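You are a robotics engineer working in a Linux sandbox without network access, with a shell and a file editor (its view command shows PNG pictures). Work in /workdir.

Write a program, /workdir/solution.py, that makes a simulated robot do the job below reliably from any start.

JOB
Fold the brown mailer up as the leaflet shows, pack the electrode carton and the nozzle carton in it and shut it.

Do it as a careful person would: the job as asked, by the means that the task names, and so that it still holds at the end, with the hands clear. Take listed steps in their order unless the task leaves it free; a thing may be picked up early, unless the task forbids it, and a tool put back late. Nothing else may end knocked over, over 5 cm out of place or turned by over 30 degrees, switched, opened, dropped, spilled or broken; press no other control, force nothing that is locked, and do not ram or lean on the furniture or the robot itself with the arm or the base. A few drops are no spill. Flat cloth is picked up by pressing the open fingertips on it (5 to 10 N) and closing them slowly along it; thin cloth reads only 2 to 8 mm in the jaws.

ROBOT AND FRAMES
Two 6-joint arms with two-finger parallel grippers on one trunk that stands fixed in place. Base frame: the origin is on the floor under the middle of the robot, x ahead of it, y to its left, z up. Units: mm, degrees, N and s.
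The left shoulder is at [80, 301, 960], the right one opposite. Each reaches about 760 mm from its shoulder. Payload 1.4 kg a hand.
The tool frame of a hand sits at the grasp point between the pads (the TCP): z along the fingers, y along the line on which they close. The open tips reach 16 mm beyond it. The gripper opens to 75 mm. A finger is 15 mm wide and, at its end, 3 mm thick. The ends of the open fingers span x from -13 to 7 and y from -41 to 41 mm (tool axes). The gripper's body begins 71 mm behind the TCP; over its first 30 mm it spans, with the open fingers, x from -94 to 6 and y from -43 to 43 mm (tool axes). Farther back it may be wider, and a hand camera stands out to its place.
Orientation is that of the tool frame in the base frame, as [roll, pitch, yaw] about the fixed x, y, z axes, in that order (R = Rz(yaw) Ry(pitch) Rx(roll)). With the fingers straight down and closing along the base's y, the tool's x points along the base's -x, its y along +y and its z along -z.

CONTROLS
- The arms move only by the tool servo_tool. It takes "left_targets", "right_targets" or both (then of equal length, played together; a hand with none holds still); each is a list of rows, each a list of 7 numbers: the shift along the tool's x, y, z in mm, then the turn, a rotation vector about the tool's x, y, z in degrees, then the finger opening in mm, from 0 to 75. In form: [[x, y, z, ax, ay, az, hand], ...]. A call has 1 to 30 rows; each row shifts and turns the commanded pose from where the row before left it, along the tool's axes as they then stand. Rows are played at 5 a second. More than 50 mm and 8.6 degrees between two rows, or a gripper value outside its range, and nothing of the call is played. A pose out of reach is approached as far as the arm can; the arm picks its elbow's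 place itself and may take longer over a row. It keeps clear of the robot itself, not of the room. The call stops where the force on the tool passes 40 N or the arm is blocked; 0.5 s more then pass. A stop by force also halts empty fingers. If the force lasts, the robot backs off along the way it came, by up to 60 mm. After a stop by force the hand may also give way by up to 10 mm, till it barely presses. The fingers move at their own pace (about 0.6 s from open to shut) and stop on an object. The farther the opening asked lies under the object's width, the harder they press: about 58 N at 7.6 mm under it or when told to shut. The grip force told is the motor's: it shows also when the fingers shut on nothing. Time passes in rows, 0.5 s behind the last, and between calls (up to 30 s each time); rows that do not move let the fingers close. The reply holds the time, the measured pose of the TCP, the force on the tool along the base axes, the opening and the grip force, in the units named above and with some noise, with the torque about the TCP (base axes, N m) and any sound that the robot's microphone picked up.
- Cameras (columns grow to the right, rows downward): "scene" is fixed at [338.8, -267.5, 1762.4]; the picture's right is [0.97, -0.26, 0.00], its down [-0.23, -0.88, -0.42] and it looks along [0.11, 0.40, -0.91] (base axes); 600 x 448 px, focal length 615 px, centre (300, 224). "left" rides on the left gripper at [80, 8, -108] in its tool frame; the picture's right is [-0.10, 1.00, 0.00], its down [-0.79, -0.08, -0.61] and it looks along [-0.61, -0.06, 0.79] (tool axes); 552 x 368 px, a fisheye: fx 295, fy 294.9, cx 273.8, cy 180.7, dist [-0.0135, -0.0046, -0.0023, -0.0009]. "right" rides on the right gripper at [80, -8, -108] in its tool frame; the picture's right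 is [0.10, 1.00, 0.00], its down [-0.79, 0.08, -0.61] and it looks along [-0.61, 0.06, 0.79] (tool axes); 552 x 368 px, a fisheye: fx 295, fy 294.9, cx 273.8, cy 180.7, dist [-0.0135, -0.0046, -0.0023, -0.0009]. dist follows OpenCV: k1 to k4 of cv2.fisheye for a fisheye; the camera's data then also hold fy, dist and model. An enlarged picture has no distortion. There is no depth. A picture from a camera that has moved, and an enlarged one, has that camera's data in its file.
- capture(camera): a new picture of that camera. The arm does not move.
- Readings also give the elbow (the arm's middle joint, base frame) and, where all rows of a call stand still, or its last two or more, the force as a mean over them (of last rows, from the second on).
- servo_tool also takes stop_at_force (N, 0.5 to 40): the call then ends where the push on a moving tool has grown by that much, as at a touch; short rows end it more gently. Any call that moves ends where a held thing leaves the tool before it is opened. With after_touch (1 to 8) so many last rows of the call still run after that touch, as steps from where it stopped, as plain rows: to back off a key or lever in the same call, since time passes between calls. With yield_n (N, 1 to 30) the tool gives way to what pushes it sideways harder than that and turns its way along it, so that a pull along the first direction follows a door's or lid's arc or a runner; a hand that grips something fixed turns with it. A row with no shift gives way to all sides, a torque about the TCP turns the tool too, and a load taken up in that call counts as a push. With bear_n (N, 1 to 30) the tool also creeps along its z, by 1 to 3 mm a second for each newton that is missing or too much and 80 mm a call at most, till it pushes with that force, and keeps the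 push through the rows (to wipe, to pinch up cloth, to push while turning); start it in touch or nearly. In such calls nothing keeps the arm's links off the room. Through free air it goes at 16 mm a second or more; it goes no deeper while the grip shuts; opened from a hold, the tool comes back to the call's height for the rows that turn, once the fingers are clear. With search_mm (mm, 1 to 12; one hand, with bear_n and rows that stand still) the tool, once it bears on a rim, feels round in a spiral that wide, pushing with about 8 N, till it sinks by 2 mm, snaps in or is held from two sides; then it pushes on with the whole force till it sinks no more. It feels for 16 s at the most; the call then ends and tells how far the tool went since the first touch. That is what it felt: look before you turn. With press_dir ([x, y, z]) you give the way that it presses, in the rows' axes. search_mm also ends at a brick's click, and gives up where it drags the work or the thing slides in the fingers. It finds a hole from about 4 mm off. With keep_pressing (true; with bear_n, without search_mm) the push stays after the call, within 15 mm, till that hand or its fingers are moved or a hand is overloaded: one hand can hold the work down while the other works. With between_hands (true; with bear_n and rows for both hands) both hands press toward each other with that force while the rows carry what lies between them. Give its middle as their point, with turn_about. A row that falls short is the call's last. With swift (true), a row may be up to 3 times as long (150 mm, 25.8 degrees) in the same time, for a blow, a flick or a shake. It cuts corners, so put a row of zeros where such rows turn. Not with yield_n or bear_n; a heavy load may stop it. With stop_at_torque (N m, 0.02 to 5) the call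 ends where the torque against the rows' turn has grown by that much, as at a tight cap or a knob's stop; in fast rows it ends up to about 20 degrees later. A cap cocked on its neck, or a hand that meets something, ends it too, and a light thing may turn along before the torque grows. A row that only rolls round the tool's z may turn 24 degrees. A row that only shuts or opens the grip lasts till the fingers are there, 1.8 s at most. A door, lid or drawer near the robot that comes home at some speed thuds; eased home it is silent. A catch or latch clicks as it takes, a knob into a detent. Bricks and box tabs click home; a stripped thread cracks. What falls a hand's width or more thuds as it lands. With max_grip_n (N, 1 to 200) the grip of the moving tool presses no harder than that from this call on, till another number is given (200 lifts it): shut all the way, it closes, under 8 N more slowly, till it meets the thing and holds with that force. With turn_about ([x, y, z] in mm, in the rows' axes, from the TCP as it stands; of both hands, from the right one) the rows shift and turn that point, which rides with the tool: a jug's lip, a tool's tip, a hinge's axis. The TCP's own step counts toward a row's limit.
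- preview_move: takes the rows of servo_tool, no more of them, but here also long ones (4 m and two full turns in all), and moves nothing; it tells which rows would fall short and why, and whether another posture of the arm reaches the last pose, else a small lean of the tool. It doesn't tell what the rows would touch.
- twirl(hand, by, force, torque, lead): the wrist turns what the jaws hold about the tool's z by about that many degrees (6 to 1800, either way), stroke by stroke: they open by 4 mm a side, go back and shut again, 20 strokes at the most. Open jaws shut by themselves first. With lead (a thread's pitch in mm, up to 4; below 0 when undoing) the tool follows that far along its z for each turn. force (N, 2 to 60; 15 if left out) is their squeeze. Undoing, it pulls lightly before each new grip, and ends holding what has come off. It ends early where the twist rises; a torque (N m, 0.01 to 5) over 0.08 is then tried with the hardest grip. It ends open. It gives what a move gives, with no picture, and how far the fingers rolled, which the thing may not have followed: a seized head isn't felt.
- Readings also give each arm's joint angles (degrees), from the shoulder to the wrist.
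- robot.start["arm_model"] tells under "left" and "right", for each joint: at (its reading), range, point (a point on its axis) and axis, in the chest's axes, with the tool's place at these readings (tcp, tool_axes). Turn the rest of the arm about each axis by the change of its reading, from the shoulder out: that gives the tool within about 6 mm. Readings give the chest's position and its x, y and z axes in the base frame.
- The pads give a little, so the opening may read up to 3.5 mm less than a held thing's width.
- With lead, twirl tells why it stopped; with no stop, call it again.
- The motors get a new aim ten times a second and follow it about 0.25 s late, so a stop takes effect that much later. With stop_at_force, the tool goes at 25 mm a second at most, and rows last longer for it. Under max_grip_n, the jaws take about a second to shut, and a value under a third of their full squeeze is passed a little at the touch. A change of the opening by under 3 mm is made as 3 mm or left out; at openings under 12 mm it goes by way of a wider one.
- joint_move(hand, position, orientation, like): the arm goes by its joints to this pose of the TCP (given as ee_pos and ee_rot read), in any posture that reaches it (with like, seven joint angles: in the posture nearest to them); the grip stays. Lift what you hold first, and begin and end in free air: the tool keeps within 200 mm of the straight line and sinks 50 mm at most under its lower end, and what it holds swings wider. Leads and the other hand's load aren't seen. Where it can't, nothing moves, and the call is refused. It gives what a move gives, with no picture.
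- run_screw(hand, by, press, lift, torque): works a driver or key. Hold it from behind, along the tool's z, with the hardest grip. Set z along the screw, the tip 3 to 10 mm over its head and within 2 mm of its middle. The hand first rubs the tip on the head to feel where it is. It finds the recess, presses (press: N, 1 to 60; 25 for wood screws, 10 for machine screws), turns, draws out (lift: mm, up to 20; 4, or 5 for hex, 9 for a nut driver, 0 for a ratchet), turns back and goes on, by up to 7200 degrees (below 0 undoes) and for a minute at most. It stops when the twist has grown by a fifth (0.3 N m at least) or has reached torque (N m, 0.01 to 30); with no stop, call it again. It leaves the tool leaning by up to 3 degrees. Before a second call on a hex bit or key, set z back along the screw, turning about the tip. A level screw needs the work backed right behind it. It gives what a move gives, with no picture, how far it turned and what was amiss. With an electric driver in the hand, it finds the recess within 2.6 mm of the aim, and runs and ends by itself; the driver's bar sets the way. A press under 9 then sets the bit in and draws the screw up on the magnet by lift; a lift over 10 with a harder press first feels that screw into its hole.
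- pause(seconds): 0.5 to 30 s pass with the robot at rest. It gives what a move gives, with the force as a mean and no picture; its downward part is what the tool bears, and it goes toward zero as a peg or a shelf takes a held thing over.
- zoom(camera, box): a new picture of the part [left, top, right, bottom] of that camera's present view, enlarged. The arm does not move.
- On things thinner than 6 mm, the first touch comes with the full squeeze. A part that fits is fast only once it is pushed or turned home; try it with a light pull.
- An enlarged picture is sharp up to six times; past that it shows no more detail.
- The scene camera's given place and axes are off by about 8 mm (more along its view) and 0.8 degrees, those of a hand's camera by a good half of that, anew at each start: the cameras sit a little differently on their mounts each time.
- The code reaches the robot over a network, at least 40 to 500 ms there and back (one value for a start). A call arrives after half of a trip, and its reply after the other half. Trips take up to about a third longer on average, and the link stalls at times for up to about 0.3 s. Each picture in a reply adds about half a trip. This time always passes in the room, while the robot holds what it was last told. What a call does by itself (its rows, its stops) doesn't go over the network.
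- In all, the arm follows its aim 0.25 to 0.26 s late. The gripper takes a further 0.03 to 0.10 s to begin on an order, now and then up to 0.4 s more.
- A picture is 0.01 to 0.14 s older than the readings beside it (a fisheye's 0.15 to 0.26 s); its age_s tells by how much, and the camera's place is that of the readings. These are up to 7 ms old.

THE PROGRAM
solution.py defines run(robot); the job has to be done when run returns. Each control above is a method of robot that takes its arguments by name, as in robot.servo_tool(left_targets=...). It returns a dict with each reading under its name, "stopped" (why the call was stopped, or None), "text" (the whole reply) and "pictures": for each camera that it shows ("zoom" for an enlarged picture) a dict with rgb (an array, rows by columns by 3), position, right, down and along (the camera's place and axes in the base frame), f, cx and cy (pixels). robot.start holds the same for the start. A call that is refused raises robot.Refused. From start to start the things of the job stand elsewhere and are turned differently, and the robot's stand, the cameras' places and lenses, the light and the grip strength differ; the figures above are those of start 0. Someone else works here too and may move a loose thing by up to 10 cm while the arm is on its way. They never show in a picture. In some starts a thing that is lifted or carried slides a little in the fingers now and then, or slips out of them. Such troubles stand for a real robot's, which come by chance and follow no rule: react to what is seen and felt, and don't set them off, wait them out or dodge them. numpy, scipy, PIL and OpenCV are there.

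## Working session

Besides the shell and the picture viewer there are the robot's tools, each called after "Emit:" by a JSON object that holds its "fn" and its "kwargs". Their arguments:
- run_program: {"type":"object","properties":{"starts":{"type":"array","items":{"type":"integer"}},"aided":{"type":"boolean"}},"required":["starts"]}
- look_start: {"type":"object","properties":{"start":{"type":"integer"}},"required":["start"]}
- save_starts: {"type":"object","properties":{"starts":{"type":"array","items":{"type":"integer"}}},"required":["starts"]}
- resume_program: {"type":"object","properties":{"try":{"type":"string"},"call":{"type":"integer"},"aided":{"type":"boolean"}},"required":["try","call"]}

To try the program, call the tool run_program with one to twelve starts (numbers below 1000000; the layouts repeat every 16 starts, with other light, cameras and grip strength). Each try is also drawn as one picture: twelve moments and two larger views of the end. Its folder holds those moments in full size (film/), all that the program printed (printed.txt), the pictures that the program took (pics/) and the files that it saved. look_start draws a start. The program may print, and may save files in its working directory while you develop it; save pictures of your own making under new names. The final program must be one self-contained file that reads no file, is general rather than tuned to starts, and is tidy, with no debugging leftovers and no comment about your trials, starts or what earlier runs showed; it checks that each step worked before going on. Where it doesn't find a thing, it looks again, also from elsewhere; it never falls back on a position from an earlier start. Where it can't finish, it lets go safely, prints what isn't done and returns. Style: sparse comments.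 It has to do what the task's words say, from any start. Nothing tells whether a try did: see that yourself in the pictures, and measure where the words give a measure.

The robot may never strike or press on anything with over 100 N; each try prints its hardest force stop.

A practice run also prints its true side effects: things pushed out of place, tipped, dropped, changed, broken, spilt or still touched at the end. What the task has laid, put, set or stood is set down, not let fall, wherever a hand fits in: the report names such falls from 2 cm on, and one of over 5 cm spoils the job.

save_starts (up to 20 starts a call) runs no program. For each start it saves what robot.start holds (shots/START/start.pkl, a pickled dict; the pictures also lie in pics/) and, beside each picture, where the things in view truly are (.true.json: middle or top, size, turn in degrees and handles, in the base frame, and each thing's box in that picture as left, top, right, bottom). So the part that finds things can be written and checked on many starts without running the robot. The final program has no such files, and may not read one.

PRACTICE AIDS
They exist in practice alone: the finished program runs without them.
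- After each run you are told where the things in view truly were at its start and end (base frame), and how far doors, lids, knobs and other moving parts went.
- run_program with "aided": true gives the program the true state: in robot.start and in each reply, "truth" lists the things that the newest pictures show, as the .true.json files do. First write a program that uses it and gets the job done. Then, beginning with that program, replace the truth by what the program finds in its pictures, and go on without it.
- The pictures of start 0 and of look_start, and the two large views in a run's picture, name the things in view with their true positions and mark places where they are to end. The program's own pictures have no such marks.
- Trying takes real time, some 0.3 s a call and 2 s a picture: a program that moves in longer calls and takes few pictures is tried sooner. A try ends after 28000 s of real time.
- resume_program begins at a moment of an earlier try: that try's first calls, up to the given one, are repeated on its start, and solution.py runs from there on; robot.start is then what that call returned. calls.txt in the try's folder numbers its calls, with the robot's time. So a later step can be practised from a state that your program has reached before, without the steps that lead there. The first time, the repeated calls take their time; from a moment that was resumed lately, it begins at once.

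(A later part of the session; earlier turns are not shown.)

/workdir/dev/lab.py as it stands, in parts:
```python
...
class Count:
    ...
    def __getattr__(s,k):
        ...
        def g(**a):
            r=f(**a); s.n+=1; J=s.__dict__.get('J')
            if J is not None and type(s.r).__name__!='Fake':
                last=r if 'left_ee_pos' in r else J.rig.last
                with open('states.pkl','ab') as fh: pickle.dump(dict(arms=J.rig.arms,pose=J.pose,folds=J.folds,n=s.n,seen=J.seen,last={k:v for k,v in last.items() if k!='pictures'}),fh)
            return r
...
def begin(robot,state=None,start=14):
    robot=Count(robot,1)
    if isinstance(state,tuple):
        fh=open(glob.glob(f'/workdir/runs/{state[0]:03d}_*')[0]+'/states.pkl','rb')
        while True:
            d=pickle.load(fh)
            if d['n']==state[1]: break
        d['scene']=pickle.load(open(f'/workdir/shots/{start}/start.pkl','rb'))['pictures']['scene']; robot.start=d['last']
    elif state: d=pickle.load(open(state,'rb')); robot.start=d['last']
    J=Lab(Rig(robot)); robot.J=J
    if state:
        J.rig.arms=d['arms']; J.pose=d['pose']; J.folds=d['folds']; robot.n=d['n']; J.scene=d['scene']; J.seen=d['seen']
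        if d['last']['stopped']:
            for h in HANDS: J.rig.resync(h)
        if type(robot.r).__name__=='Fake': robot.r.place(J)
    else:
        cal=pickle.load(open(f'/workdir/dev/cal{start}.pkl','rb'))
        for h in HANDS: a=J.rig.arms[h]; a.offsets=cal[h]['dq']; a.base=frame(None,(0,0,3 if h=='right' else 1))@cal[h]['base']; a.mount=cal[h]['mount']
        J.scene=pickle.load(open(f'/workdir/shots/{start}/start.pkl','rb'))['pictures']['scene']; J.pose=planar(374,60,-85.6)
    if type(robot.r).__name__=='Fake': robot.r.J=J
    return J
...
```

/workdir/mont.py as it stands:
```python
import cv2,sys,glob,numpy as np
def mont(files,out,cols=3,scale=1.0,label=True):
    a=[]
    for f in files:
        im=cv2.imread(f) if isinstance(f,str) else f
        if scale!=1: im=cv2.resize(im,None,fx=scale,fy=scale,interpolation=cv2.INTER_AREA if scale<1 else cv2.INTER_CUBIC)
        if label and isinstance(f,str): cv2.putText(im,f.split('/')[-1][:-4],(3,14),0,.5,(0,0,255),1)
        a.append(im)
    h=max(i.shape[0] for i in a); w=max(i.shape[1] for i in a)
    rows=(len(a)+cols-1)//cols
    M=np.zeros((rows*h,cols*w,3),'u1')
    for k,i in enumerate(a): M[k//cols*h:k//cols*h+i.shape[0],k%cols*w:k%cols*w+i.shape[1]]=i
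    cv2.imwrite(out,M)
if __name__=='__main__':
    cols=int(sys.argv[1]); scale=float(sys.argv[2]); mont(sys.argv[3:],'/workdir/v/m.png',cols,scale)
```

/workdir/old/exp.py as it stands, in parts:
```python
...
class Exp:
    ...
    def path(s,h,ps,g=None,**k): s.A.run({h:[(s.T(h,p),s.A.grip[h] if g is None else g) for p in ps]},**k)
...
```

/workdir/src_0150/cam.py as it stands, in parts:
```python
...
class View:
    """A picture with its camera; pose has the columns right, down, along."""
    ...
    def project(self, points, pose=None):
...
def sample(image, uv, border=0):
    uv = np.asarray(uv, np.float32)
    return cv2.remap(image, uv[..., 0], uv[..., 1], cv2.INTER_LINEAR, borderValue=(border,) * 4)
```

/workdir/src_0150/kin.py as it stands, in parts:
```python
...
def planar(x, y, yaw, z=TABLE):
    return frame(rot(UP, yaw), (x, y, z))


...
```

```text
truly, at the start (base frame, mm): brown mailer middle [417.0, -25.0, 741.0], turned -127.0 degrees; electrode carton middle [296.0, 194.0, 748.0], turned -157.0 degrees; brown mailer inside top [420.0, -27.0, 743.0], turned -127.0 degrees; nozzle carton middle [405.0, -233.0, 748.0], turned 96.0 degrees; brown mailer right inner wall middle [307.0, -171.0, 741.0], turned to -0.0 degrees (shut 90.0, open 0.0); brown mailer right wall top middle [326.0, -146.0, 741.0], turned to -0.0 degrees (shut 90.0, open 0.0); brown mailer right outer wall middle [346.0, -119.0, 741.0], turned to -0.0 degrees (shut 90.0, open 0.0); brown mailer right front ear middle [289.0, -63.0, 741.0], turned to -0.0 degrees (shut 90.0, open 0.0); brown mailer right back ear middle [416.0, -159.0, 741.0], turned to 0.0 degrees (shut 90.0, open 0.0); brown mailer front wall middle [352.0, 23.0, 741.0], turned to 0.0 degrees (shut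 90.0, open 0.0); brown mailer right lid wing middle [486.0, -200.0, 741.0], turned to 0.0 degrees (shut 90.0, open 0.0); brown mailer back wall middle [482.0, -74.0, 741.0], turned to -0.0 degrees (shut 90.0, open 0.0); brown mailer lid middle [545.0, -121.0, 741.0], turned to -0.0 degrees (shut 90.0, open 0.0); brown mailer left front ear middle [417.0, 109.0, 741.0], turned to -0.0 degrees (shut 90.0, open 0.0); brown mailer left outer wall middle [487.0, 69.0, 741.0], turned to -0.0 degrees (shut 90.0, open 0.0); brown mailer left back ear middle [545.0, 13.0, 741.0], turned to 0.0 degrees (shut 90.0, open 0.0)
truly, at the end (base frame, mm): brown mailer middle [417.0, -25.0, 741.0], turned -127.0 degrees; electrode carton middle [296.0, 194.0, 748.0], turned -157.0 degrees; brown mailer inside top [420.0, -27.0, 743.0], turned -127.0 degrees; nozzle carton middle [405.0, -233.0, 748.0], turned 96.0 degrees; brown mailer right inner wall middle [307.0, -171.0, 741.0], turned to -0.0 degrees (shut 90.0, open 0.0); brown mailer right wall top middle [326.0, -146.0, 741.0], turned to -0.0 degrees (shut 90.0, open 0.0); brown mailer right back ear middle [416.0, -159.0, 741.0], turned to 0.0 degrees (shut 90.0, open 0.0); brown mailer right lid wing middle [486.0, -200.0, 741.0], turned to 0.0 degrees (shut 90.0, open 0.0); brown mailer right outer wall middle [346.0, -119.0, 741.0], turned to -0.0 degrees (shut 90.0, open 0.0); brown mailer left front ear middle [417.0, 109.0, 741.0], turned to -0.0 degrees (shut 90.0, open 0.0); brown mailer right front ear middle [289.0, -63.0, 741.0], turned to -0.0 degrees (shut 90.0, open 0.0)
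truly, parts that move: brown mailer right inner wall turns from 90 (shut) to 0 (open) degrees: -0 at the start, -0 to -0 on the way, -0 at the end; brown mailer right wall top turns from 90 (shut) to 0 (open) degrees: -0 at the start, -0 to -0 on the way, -0 at the end; brown mailer right outer wall turns from 90 (shut) to 0 (open) degrees: -0 at the start, -0 to -0 on the way, -0 at the end; brown mailer right front ear turns from 90 (shut) to 0 (open) degrees: -0 at the start, -0 to -0 on the way, -0 at the end; brown mailer right back ear turns from 90 (shut) to 0 (open) degrees: 0 at the start, 0 to 0 on the way, 0 at the end; brown mailer front wall turns from 90 (shut) to 0 (open) degrees: 0 at the start, 0 to 0 on the way, 0 at the end; brown mailer right lid wing turns from 90 (shut) to 0 (open) degrees: 0 at the start, 0 to 0 on the way, 0 at the end; brown mailer back wall turns from 90 (shut) to 0 (open) degrees: -0 at the start, -0 to -0 on the way, -0 at the end
[] <class 'dict'>
[150, 108, 398, 321] (448, 600, 3)

start 23: the program ran to its end; ended at 88 s after 39 calls; force stops 0; side effects: none; picture: runs/064_start23/film.png
truly, at the start (base frame, mm): brown mailer middle [483.0, 33.0, 741.0], turned -94.0 degrees; electrode carton middle [454.0, 395.0, 748.0], turned -39.0 degrees; brown mailer inside top [487.0, 33.0, 743.0], turned -94.0 degrees; nozzle carton middle [406.0, -315.0, 748.0], turned -103.0 degrees; brown mailer right front ear middle [396.0, -68.0, 741.0], turned to -0.0 degrees (shut 90.0, open 0.0); brown mailer left front ear middle [411.0, 146.0, 741.0], turned to -0.0 degrees (shut 90.0, open 0.0); brown mailer front wall middle [403.0, 39.0, 741.0], turned to 0.0 degrees (shut 90.0, open 0.0); brown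 mailer right outer wall middle [475.0, -84.0, 741.0], turned to -0.0 degrees (shut 90.0, open 0.0); brown mailer right wall top middle [473.0, -117.0, 741.0], turned to -0.0 degrees (shut 90.0, open 0.0); brown mailer right inner wall middle [470.0, -149.0, 741.0], turned to -0.0 degrees (shut 90.0, open 0.0); brown mailer left outer wall middle [492.0, 151.0, 741.0], turned to -0.0 degrees (shut 90.0, open 0.0); brown mailer left wall top middle [494.0, 184.0, 741.0], turned to -0.0 degrees (shut 90.0, open 0.0); brown mailer left inner wall middle [496.0, 216.0, 741.0], turned to -0.0 degrees (shut 90.0, open 0.0); brown mailer right back ear middle [555.0, -79.0, 741.0], turned to 0.0 degrees (shut 90.0, open 0.0); brown mailer left back ear middle [570.0, 135.0, 741.0], turned to 0.0 degrees (shut 90.0, open 0.0); brown mailer back wall middle [564.0, 28.0, 741.0], turned to -0.0 degrees (shut 90.0, open 0.0)
truly, at the end (base frame, mm): brown mailer middle [483.0, 33.0, 741.0], turned -94.0 degrees; electrode carton middle [454.0, 395.0, 748.0], turned -39.0 degrees; brown mailer inside top [487.0, 33.0, 743.0], turned -94.0 degrees; nozzle carton middle [406.0, -315.0, 748.0], turned -103.0 degrees; brown mailer left inner wall middle [496.0, 216.0, 741.0], turned to -0.0 degrees (shut 90.0, open 0.0); brown mailer left front ear middle [411.0, 146.0, 741.0], turned to -0.0 degrees (shut 90.0, open 0.0); brown mailer left wall top middle [494.0, 184.0, 741.0], turned to -0.0 degrees (shut 90.0, open 0.0); brown mailer right inner wall middle [470.0, -149.0, 741.0], turned to -0.0 degrees (shut 90.0, open 0.0); brown mailer left outer wall middle [492.0, 151.0, 741.0], turned to -0.0 degrees (shut 90.0, open 0.0); brown mailer right wall top middle [473.0, -117.0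, 741.0], turned to -0.0 degrees (shut 90.0, open 0.0)
truly, parts that move: brown mailer right front ear turns from 90 (shut) to 0 (open) degrees: -0 at the start, -0 to -0 on the way, -0 at the end; brown mailer left front ear turns from 90 (shut) to 0 (open) degrees: -0 at the start, -0 to -0 on the way, -0 at the end; brown mailer front wall turns from 90 (shut) to 0 (open) degrees: 0 at the start, 0 to 0 on the way, 0 at the end; brown mailer right outer wall turns from 90 (shut) to 0 (open) degrees: -0 at the start, -0 to -0 on the way, -0 at the end; brown mailer right wall top turns from 90 (shut) to 0 (open) degrees: -0 at the start, -0 to -0 on the way, -0 at the end; brown mailer right inner wall turns from 90 (shut) to 0 (open) degrees: -0 at the start, -0 to -0 on the way, -0 at the end; brown mailer left outer wall turns from 90 (shut) to 0 (open) degrees: -0 at the start, -0 to -0 on the way, -0 at the end; brown mailer left wall top turns from 90 (shut) to 0 (open) degrees: -0 at the start, -0 to -0 on the way, -0 at the end
[] <class 'dict'>
[263, 145, 450, 336] (448, 600, 3)

start 24: the program ran to its end; ended at 64 s after 39 calls; force stops 0; side effects: none; picture: runs/064_start24/film.png
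truly, at the start (base frame, mm): brown mailer middle [318.0, 148.0, 741.0], turned 63.0 degrees; electrode carton middle [507.0, 399.0, 748.0], turned 170.0 degrees; brown mailer inside top [315.0, 150.0, 743.0], turned 63.0 degrees; nozzle carton middle [441.0, -290.0, 748.0], turned 6.0 degrees; brown mailer right lid wing middle [219.0, 308.0, 741.0], turned to 0.0 degrees (shut 90.0, open 0.0); brown mailer right back ear middle [296.0, 279.0, 741.0], turned to 0.0 degrees (shut 90.0, open 0.0); brown mailer right inner wall middle [401.0, 311.0, 741.0], turned to -0.0 degrees (shut 90.0, open 0.0); brown mailer right wall top middle [386.0, 282.0, 741.0], turned to -0.0 degrees (shut 90.0, open 0.0); brown mailer lid middle [175.0, 220.0, 741.0], turned to -0.0 degrees (shut 90.0, open 0.0); parts bin middle [720.0, -370.0, 800.0], turned -94.0 degrees; brown mailer right outer wall middle [372.0, 253.0, 741.0], turned to -0.0 degrees (shut 90.0, open 0.0); brown mailer back wall middle [246.0, 184.0, 741.0], turned to -0.0 degrees (shut 90.0, open 0.0)
truly, at the end (base frame, mm): brown mailer middle [318.0, 148.0, 741.0], turned 63.0 degrees; electrode carton middle [507.0, 399.0, 748.0], turned 170.0 degrees; brown mailer inside top [315.0, 150.0, 743.0], turned 63.0 degrees; nozzle carton middle [441.0, -290.0, 748.0], turned 6.0 degrees; brown mailer right lid wing middle [219.0, 308.0, 741.0], turned to 0.0 degrees (shut 90.0, open 0.0); brown mailer right back ear middle [296.0, 279.0, 741.0], turned to 0.0 degrees (shut 90.0, open 0.0); brown mailer right inner wall middle [401.0, 311.0, 741.0], turned to -0.0 degrees (shut 90.0, open 0.0); brown mailer right wall top middle [386.0, 282.0, 741.0], turned to -0.0 degrees (shut 90.0, open 0.0); brown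 mailer right outer wall middle [372.0, 253.0, 741.0], turned to -0.0 degrees (shut 90.0, open 0.0); brown mailer lid middle [175.0, 220.0, 741.0], turned to -0.0 degrees (shut 90.0, open 0.0); brown mailer back wall middle [246.0, 184.0, 741.0], turned to -0.0 degrees (shut 90.0, open 0.0); brown mailer right front ear middle [438.0, 208.0, 741.0], turned to -0.0 degrees (shut 90.0, open 0.0); brown mailer left lid wing middle [131.0, 132.0, 741.0], turned to 0.0 degrees (shut 90.0, open 0.0); brown mailer front wall middle [391.0, 111.0, 741.0], turned to 0.0 degrees (shut 90.0, open 0.0); brown mailer left back ear middle [199.0, 88.0, 741.0], turned to 0.0 degrees (shut 90.0, open 0.0)
truly, parts that move: brown mailer right lid wing turns from 90 (shut) to 0 (open) degrees: 0 at the start, 0 to 0 on the way, 0 at the end; brown mailer right back ear turns from 90 (shut) to 0 (open) degrees: 0 at the start, 0 to 0 on the way, 0 at the end; brown mailer right inner wall turns from 90 (shut) to 0 (open) degrees: -0 at the start, -0 to -0 on the way, -0 at the end; brown mailer right wall top turns from 90 (shut) to 0 (open) degrees: -0 at the start, -0 to -0 on the way, -0 at the end; brown mailer lid turns from 90 (shut) to 0 (open) degrees: -0 at the start, -0 to -0 on the way, -0 at the end; brown mailer right outer wall turns from 90 (shut) to 0 (open) degrees: -0 at the start, -0 to -0 on the way, -0 at the end; brown mailer back wall turns from 90 (shut) to 0 (open) degrees: -0 at the start, -0 to -0 on the way, -0 at the end; brown mailer right front ear turns from 90 (shut) to 0 (open) degrees: -0 at the start, -0 to -0 on the way, -0 at the end
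[] <class 'dict'>
[166, 208, 403, 427] (448, 600, 3)

start 25: the program ran to its end; ended at 62 s after 39 calls; force stops 0; side effects: none; picture: runs/064_start25/film.png
truly, at the start (base frame, mm): brown mailer middle [399.0, -125.0, 741.0], turned -9.0 degrees; electrode carton middle [424.0, 269.0, 748.0], turned 83.0 degrees; brown mailer inside top [400.0, -121.0, 743.0], turned -9.0 degrees; nozzle carton middle [288.0, -336.0, 748.0], turned -141.0 degrees; brown mailer left front ear middle [281.0, -187.0, 741.0], turned to -0.0 degrees (shut 90.0, open 0.0); brown mailer front wall middle [386.0, -204.0, 741.0], turned to 0.0 degrees (shut 90.0, open 0.0); brown mailer left outer wall middle [282.0, -106.0, 741.0], turned to -0.0 degrees (shut 90.0, open 0.0); brown mailer left wall top middle [250.0, -101.0, 741.0], turned to -0.0 degrees (shut 90.0, open 0.0); brown mailer left inner wall middle [218.0, -96.0, 741.0], turned to -0.0 degrees (shut 90.0, open 0.0); brown mailer right front ear middle [493.0, -220.0, 741.0], turned to -0.0 degrees (shut 90.0, open 0.0); brown mailer left back ear middle [305.0, -29.0, 741.0], turned to 0.0 degrees (shut 90.0, open 0.0); brown mailer back wall middle [412.0, -45.0, 741.0], turned to -0.0 degrees (shut 90.0, open 0.0); brown mailer right outer wall middle [516.0, -143.0, 741.0], turned to -0.0 degrees (shut 90.0, open 0.0); brown mailer right wall top middle [548.0, -148.0, 741.0], turned to -0.0 degrees (shut 90.0, open 0.0); brown mailer right back ear middle [518.0, -63.0, 741.0], turned to 0.0 degrees (shut 90.0, open 0.0); brown mailer right inner wall middle [580.0, -153.0, 741.0], turned to -0.0 degrees (shut 90.0, open 0.0)
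truly, at the end (base frame, mm): brown mailer middle [399.0, -125.0, 741.0], turned -9.0 degrees; electrode carton middle [424.0, 269.0, 748.0], turned 83.0 degrees; brown mailer inside top [400.0, -121.0, 743.0], turned -9.0 degrees; nozzle carton middle [288.0, -336.0, 748.0], turned -141.0 degrees; brown mailer left front ear middle [281.0, -187.0, 741.0], turned to -0.0 degrees (shut 90.0, open 0.0); brown mailer front wall middle [386.0, -204.0, 741.0], turned to 0.0 degrees (shut 90.0, open 0.0); brown mailer right front ear middle [493.0, -220.0, 741.0], turned to -0.0 degrees (shut 90.0, open 0.0); brown mailer left outer wall middle [282.0, -106.0, 741.0], turned to -0.0 degrees (shut 90.0, open 0.0); brown mailer left wall top middle [250.0, -101.0, 741.0], turned to -0.0 degrees (shut 90.0, open 0.0); brown mailer left inner wall middle [218.0, -96.0, 741.0], turned to -0.0 degrees (shut 90.0, open 0.0); brown mailer tuck flap middle [436.0, 109.0, 741.0], turned to -0.0 degrees (shut 90.0, open 0.0); brown mailer right outer wall middle [516.0, -143.0, 741.0], turned to -0.0 degrees (shut 90.0, open 0.0)
truly, parts that move: brown mailer left front ear turns from 90 (shut) to 0 (open) degrees: -0 at the start, -0 to -0 on the way, -0 at the end; brown mailer front wall turns from 90 (shut) to 0 (open) degrees: 0 at the start, 0 to 0 on the way, 0 at the end; brown mailer left outer wall turns from 90 (shut) to 0 (open) degrees: -0 at the start, -0 to -0 on the way, -0 at the end; brown mailer left wall top turns from 90 (shut) to 0 (open) degrees: -0 at the start, -0 to -0 on the way, -0 at the end; brown mailer left inner wall turns from 90 (shut) to 0 (open) degrees: -0 at the start, -0 to -0 on the way, -0 at the end; brown mailer right front ear turns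 from 90 (shut) to 0 (open) degrees: -0 at the start, -0 to -0 on the way, -0 at the end; brown mailer left back ear turns from 90 (shut) to 0 (open) degrees: 0 at the start, 0 to 0 on the way, 0 at the end; brown mailer back wall turns from 90 (shut) to 0 (open) degrees: -0 at the start, -0 to -0 on the way, -0 at the end
[] <class 'dict'>
[219, 132, 415, 347] (448, 600, 3)

start 26: the program ran to its end; ended at 73 s after 39 calls; force stops 0; side effects: none; picture: runs/064_start26/film.png
truly, at the start (base frame, mm): brown mailer middle [491.0, 46.0, 741.0], turned -165.0 degrees; electrode carton middle [453.0, 341.0, 748.0], turned -15.0 degrees; brown mailer inside top [492.0, 43.0, 743.0], turned -165.0 degrees; nozzle carton middle [451.0, -252.0, 748.0], turned 61.0 degrees; brown mailer right inner wall middle [314.0, 0.0, 741.0], turned to -0.0 degrees (shut 90.0, open 0.0); brown mailer right wall top middle [345.0, 8.0, 741.0], turned to -0.0 degrees (shut 90.0, open 0.0); brown mailer right back ear middle [407.0, -58.0, 741.0], turned to 0.0 degrees (shut 90.0, open 0.0); brown mailer right outer wall middle [377.0, 16.0, 741.0], turned to -0.0 degrees (shut 90.0, open 0.0); brown mailer right lid wing middle [437.0, -134.0, 741.0], turned to 0.0 degrees (shut 90.0, open 0.0); brown mailer right front ear middle [367.0, 96.0, 741.0], turned to -0.0 degrees (shut 90.0, open 0.0); brown mailer back wall middle [512.0, -32.0, 741.0], turned to -0.0 degrees (shut 90.0, open 0.0); brown mailer lid middle [532.0, -109.0, 741.0], turned to -0.0 degrees (shut 90.0, open 0.0); brown mailer front wall middle [470.0, 124.0, 741.0], turned to 0.0 degrees (shut 90.0, open 0.0); brown mailer tuck flap middle [551.0, -182.0, 741.0], turned to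 -0.0 degrees (shut 90.0, open 0.0); brown mailer left back ear middle [615.0, -3.0, 741.0], turned to 0.0 degrees (shut 90.0, open 0.0); brown mailer left lid wing middle [627.0, -84.0, 741.0], turned to 0.0 degrees (shut 90.0, open 0.0)
truly, at the end (base frame, mm): brown mailer middle [491.0, 46.0, 741.0], turned -165.0 degrees; electrode carton middle [453.0, 341.0, 748.0], turned -15.0 degrees; brown mailer inside top [492.0, 43.0, 743.0], turned -165.0 degrees; nozzle carton middle [451.0, -252.0, 748.0], turned 61.0 degrees; brown mailer right lid wing middle [437.0, -134.0, 741.0], turned to 0.0 degrees (shut 90.0, open 0.0); brown mailer right front ear middle [367.0, 96.0, 741.0], turned to -0.0 degrees (shut 90.0, open 0.0); brown mailer front wall middle [470.0, 124.0, 741.0], turned to 0.0 degrees (shut 90.0, open 0.0); brown mailer tuck flap middle [551.0, -182.0, 741.0], turned to -0.0 degrees (shut 90.0, open 0.0)
truly, parts that move: brown mailer right inner wall turns from 90 (shut) to 0 (open) degrees: -0 at the start, -0 to -0 on the way, -0 at the end; brown mailer right wall top turns from 90 (shut) to 0 (open) degrees: -0 at the start, -0 to -0 on the way, -0 at the end; brown mailer right back ear turns from 90 (shut) to 0 (open) degrees: 0 at the start, 0 to 0 on the way, 0 at the end; brown mailer right outer wall turns from 90 (shut) to 0 (open) degrees: -0 at the start, -0 to -0 on the way, -0 at the end; brown mailer right lid wing turns from 90 (shut) to 0 (open) degrees: 0 at the start, 0 to 0 on the way, 0 at the end; brown mailer right front ear turns from 90 (shut) to 0 (open) degrees: -0 at the start, -0 to -0 on the way, -0 at the end; brown mailer back wall turns from 90 (shut) to 0 (open) degrees: -0 at the start, -0 to -0 on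 the way, -0 at the end; brown mailer lid turns from 90 (shut) to 0 (open) degrees: -0 at the start, -0 to -0 on the way, -0 at the end
[] <class 'dict'>
[217, 117, 446, 349] (448, 600, 3)

start 27: the program ran to its end; ended at 64 s after 39 calls; force stops 0; side effects: none; picture: runs/064_start27/film.png
truly, at the start (base frame, mm): brown mailer middle [367.0, -92.0, 741.0], turned -83.0 degrees; electrode carton middle [573.0, 164.0, 748.0], turned -171.0 degrees; brown mailer inside top [371.0, -92.0, 743.0], turned -83.0 degrees; nozzle carton middle [507.0, -287.0, 748.0], turned -75.0 degrees; brown mailer right inner wall middle [390.0, -274.0, 741.0], turned to -0.0 degrees (shut 90.0, open 0.0); brown mailer right wall top middle [386.0, -242.0, 741.0], turned to -0.0 degrees (shut 90.0, open 0.0); brown mailer right front ear middle [302.0, -209.0, 741.0], turned to -0.0 degrees (shut 90.0, open 0.0); brown mailer right outer wall middle [382.0, -209.0, 741.0], turned to -0.0 degrees (shut 90.0, open 0.0); brown mailer left inner wall middle [345.0, 89.0, 741.0], turned to -0.0 degrees (shut 90.0, open 0.0)
truly, at the end (base frame, mm): brown mailer middle [367.0, -92.0, 741.0], turned -83.0 degrees; electrode carton middle [573.0, 164.0, 748.0], turned -171.0 degrees; brown mailer inside top [371.0, -92.0, 743.0], turned -83.0 degrees; nozzle carton middle [507.0, -287.0, 748.0], turned -75.0 degrees; brown mailer right inner wall middle [390.0, -274.0, 741.0], turned to -0.0 degrees (shut 90.0, open 0.0); brown mailer right wall top middle [386.0, -242.0, 741.0], turned to -0.0 degrees (shut 90.0, open 0.0); brown mailer right front ear middle [302.0, -209.0, 741.0], turned to -0.0 degrees (shut 90.0, open 0.0); brown mailer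 right outer wall middle [382.0, -209.0, 741.0], turned to -0.0 degrees (shut 90.0, open 0.0); brown mailer right back ear middle [459.0, -189.0, 741.0], turned to 0.0 degrees (shut 90.0, open 0.0); brown mailer front wall middle [287.0, -102.0, 741.0], turned to 0.0 degrees (shut 90.0, open 0.0); brown mailer left inner wall middle [345.0, 89.0, 741.0], turned to -0.0 degrees (shut 90.0, open 0.0); brown mailer right lid wing middle [539.0, -170.0, 741.0], turned to 0.0 degrees (shut 90.0, open 0.0)
truly, parts that move: brown mailer right inner wall turns from 90 (shut) to 0 (open) degrees: -0 at the start, -0 to -0 on the way, -0 at the end; brown mailer right wall top turns from 90 (shut) to 0 (open) degrees: -0 at the start, -0 to -0 on the way, -0 at the end; brown mailer right front ear turns from 90 (shut) to 0 (open) degrees: -0 at the start, -0 to -0 on the way, -0 at the end; brown mailer right outer wall turns from 90 (shut) to 0 (open) degrees: -0 at the start, -0 to -0 on the way, -0 at the end; brown mailer left inner wall turns from 90 (shut) to 0 (open) degrees: -0 at the start, -0 to -0 on the way, -0 at the end; brown mailer right back ear turns from 90 (shut) to 0 (open) degrees: 0 at the start, 0 to 0 on the way, 0 at the end; brown mailer front wall turns from 90 (shut) to 0 (open) degrees: 0 at the start, 0 to 0 on the way, 0 at the end; brown mailer right lid wing turns from 90 (shut) to 0 (open) degrees: 0 at the start, 0 to 0 on the way, 0 at the end
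[] <class 'dict'>
[214, 122, 414, 317] (448, 600, 3)
```

```bash
cd /workdir; cat > dev/data.py <<'E'
import sys,pickle,glob,json; sys.path[:0]=['/workdir/src','/workdir']
import numpy as np
from mont import mont
np.set_printoptions(precision=1,suppress=True,linewidth=170)
def surveys():
    return {int(f.split('start')[1].split('/')[0]):f for f in sorted(glob.glob('/workdir/runs/*/survey.pkl'))}
def load(s): return pickle.load(open(surveys()[s],'rb'))
def thing(r,name): return next((t for t in r['truth'] if t['name']==name),None)
E
cat > /tmp/t.py <<'E'
import sys; sys.path.insert(0,'/workdir/dev')
from data import *
from cam import *
ims=[]
G=np.dstack([*np.meshgrid(np.arange(900,50,-2.5),np.arange(600,-600,-2.5),indexing='ij')]); G=np.dstack([G,np.full(G.shape[:2],741.)])
for s in surveys():
    d=load(s); v=View(d['scene']['pictures']['scene']); im=sample(v.rgb,v.project(G))[:,:,::-1].copy()
    for x in range(100,900,100): cv2.putText(im,str(x),(0,int((900-x)/2.5)+4),0,.35,(0,0,255))
    cv2.putText(im,str(s),(440,20),0,.6,(0,0,255)); ims.append(im)
mont(ims,'/workdir/v/m.png',4)
E
python3 /tmp/t.py
```

```text
(no output)
```

View /workdir/v/m.png

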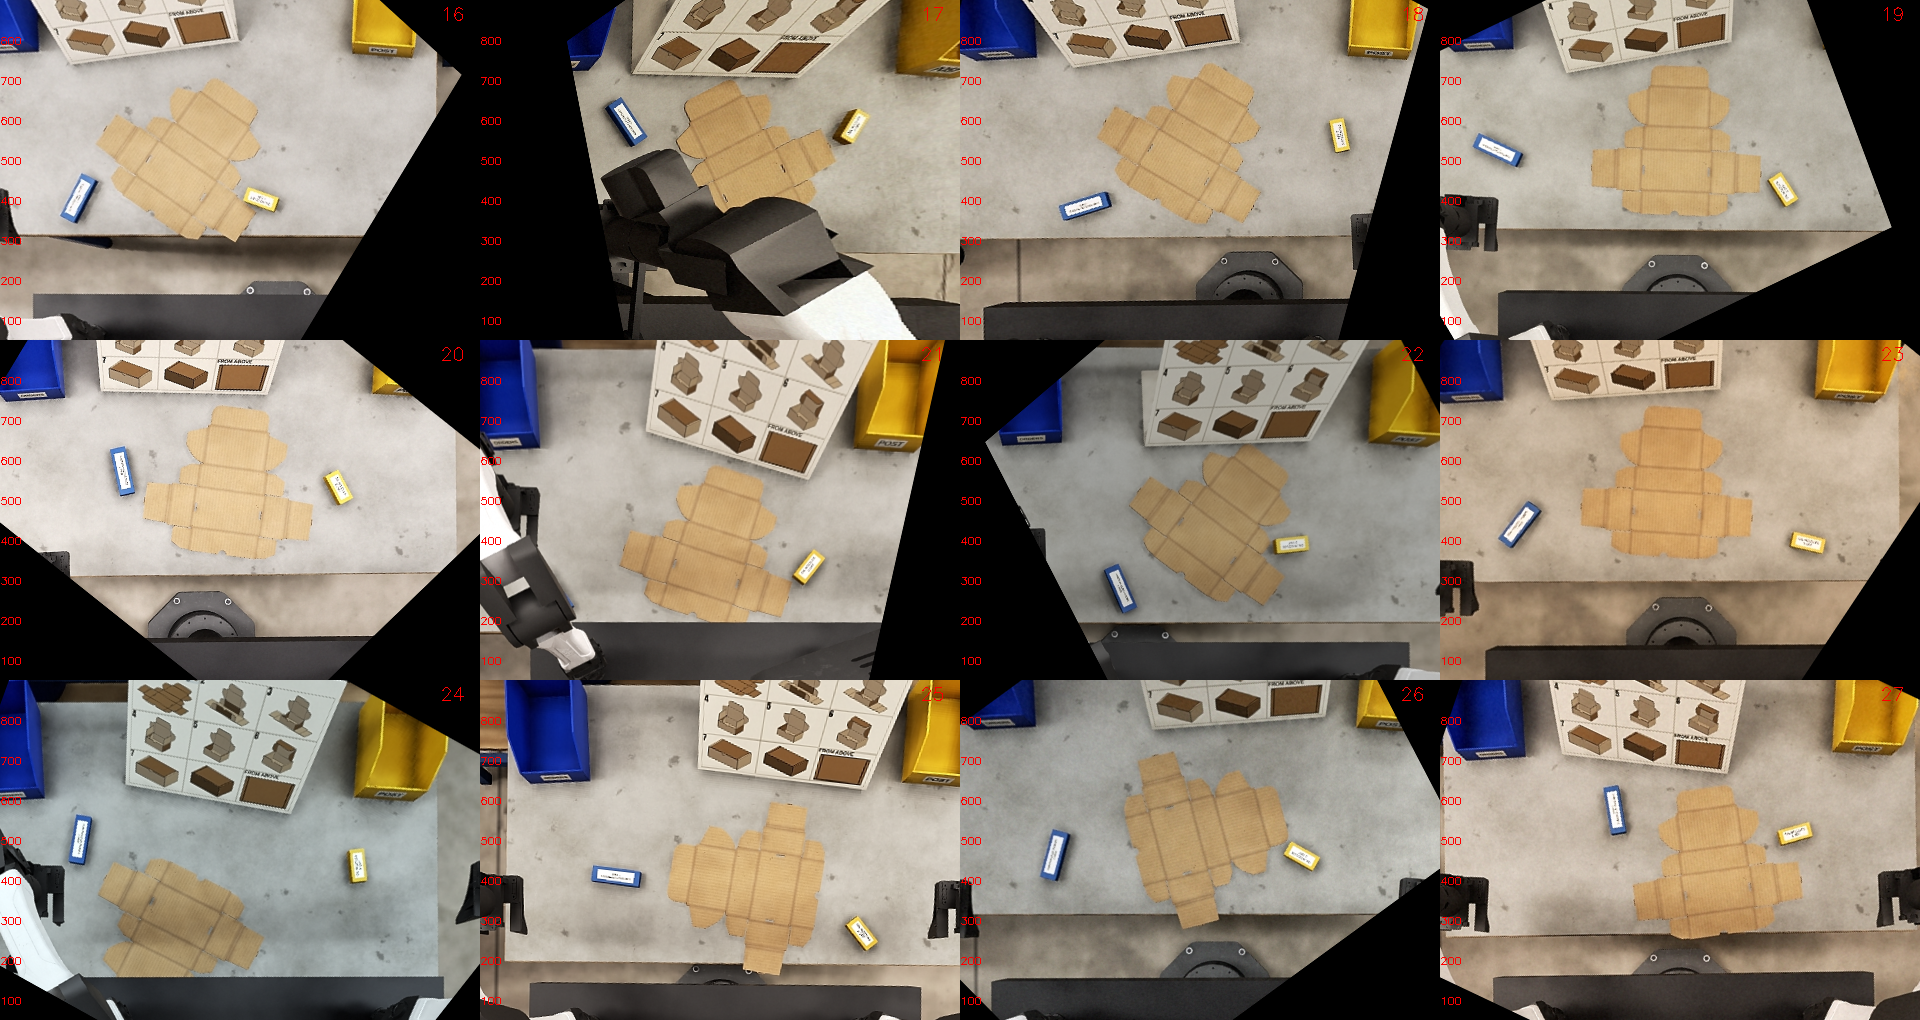

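```bash
cd /workdir; cat > /tmp/t.py <<'E'
import sys; sys.path.insert(0,'/workdir/dev')
from data import *
from cam import *
from shapes import *
for s in range(16):
    p=pickle.load(open(f'/workdir/shots/{s}/start.pkl','rb'))['pictures']['scene']; print(s,p['position'],p['f'],p['rgb'].shape,end=' | ')
    if s+16 in surveys(): p=load(s+16)['scene']['pictures']['scene']; print(p['position'],p['f'],end='')
    print()
ims=[]
for s in (17,22,24):
    d=load(s); m=thing(d['start'],'brown mailer'); M=planar(*m['centre'][:2],m['yaw'])
    for k in d['views'][:8]:
        v=View(k['pic']); im=v.rgb[:,:,::-1].copy(); ims.append(im)
mont(ims,'/workdir/v/m.png',6,.58)
E
python3 /tmp/t.py
```

```text
0 [ 338.8 -267.5 1762.4] 614.8 (448, 600, 3) | [ 144.6 -304.5 2083.1] 615.4
1 [ 123.5   54.4 1823.8] 550.0 (448, 600, 3) | [ 336.9  658.1 1412. ] 523.2
2 [ 326.4  -41.8 1894.1] 439.9 (448, 600, 3) | [ 336.7 -329.1 1763.1] 474.7
3 [ 320.5  -17.2 1849.2] 529.5 (448, 600, 3) | [ 293.    55.8 1852.8] 583.0
4 [ 337.3  214.9 1853.6] 572.5 (448, 600, 3) | [ 334.9  252.7 1784.9] 566.0
5 [ 187.9  220.5 1825.1] 332.8 (448, 600, 3) | [ -24.2  175.5 1770.7] 547.4
6 [  80.3 -306.5 2028.8] 615.4 (448, 600, 3) | [ 167.5  357.8 1747.5] 551.6
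7 [ 311.6   24.2 1877.5] 498.4 (448, 600, 3) | [ 337.5   -6.7 1841.9] 416.9
8 [ 166.9  124.3 1863.8] 455.8 (448, 600, 3) | [ 139.3  211.7 1821.2] 509.5
9 [ 213.   248.2 1802. ] 457.5 (448, 600, 3) | [ 204.2   18.1 1824.1] 466.9
10 [ 225.6  373.7 1783.4] 507.1 (448, 600, 3) | [ 267.9 -110.  1798.6] 516.3
11 [ 159.7 -201.5 1804. ] 541.5 (448, 600, 3) | [ 229.4   16.5 1872.9] 463.0
12 [ 240.4  320.4 1728.7] 534.3 (448, 600, 3) | 
13 [ 118.4   11.4 1787.6] 560.3 (448, 600, 3) | 
14 [ 239.8   -9.5 1743.1] 502.1 (448, 600, 3) | 
15 [ 250.5 -780.5 1343.3] 556.9 (448, 600, 3) | 
```

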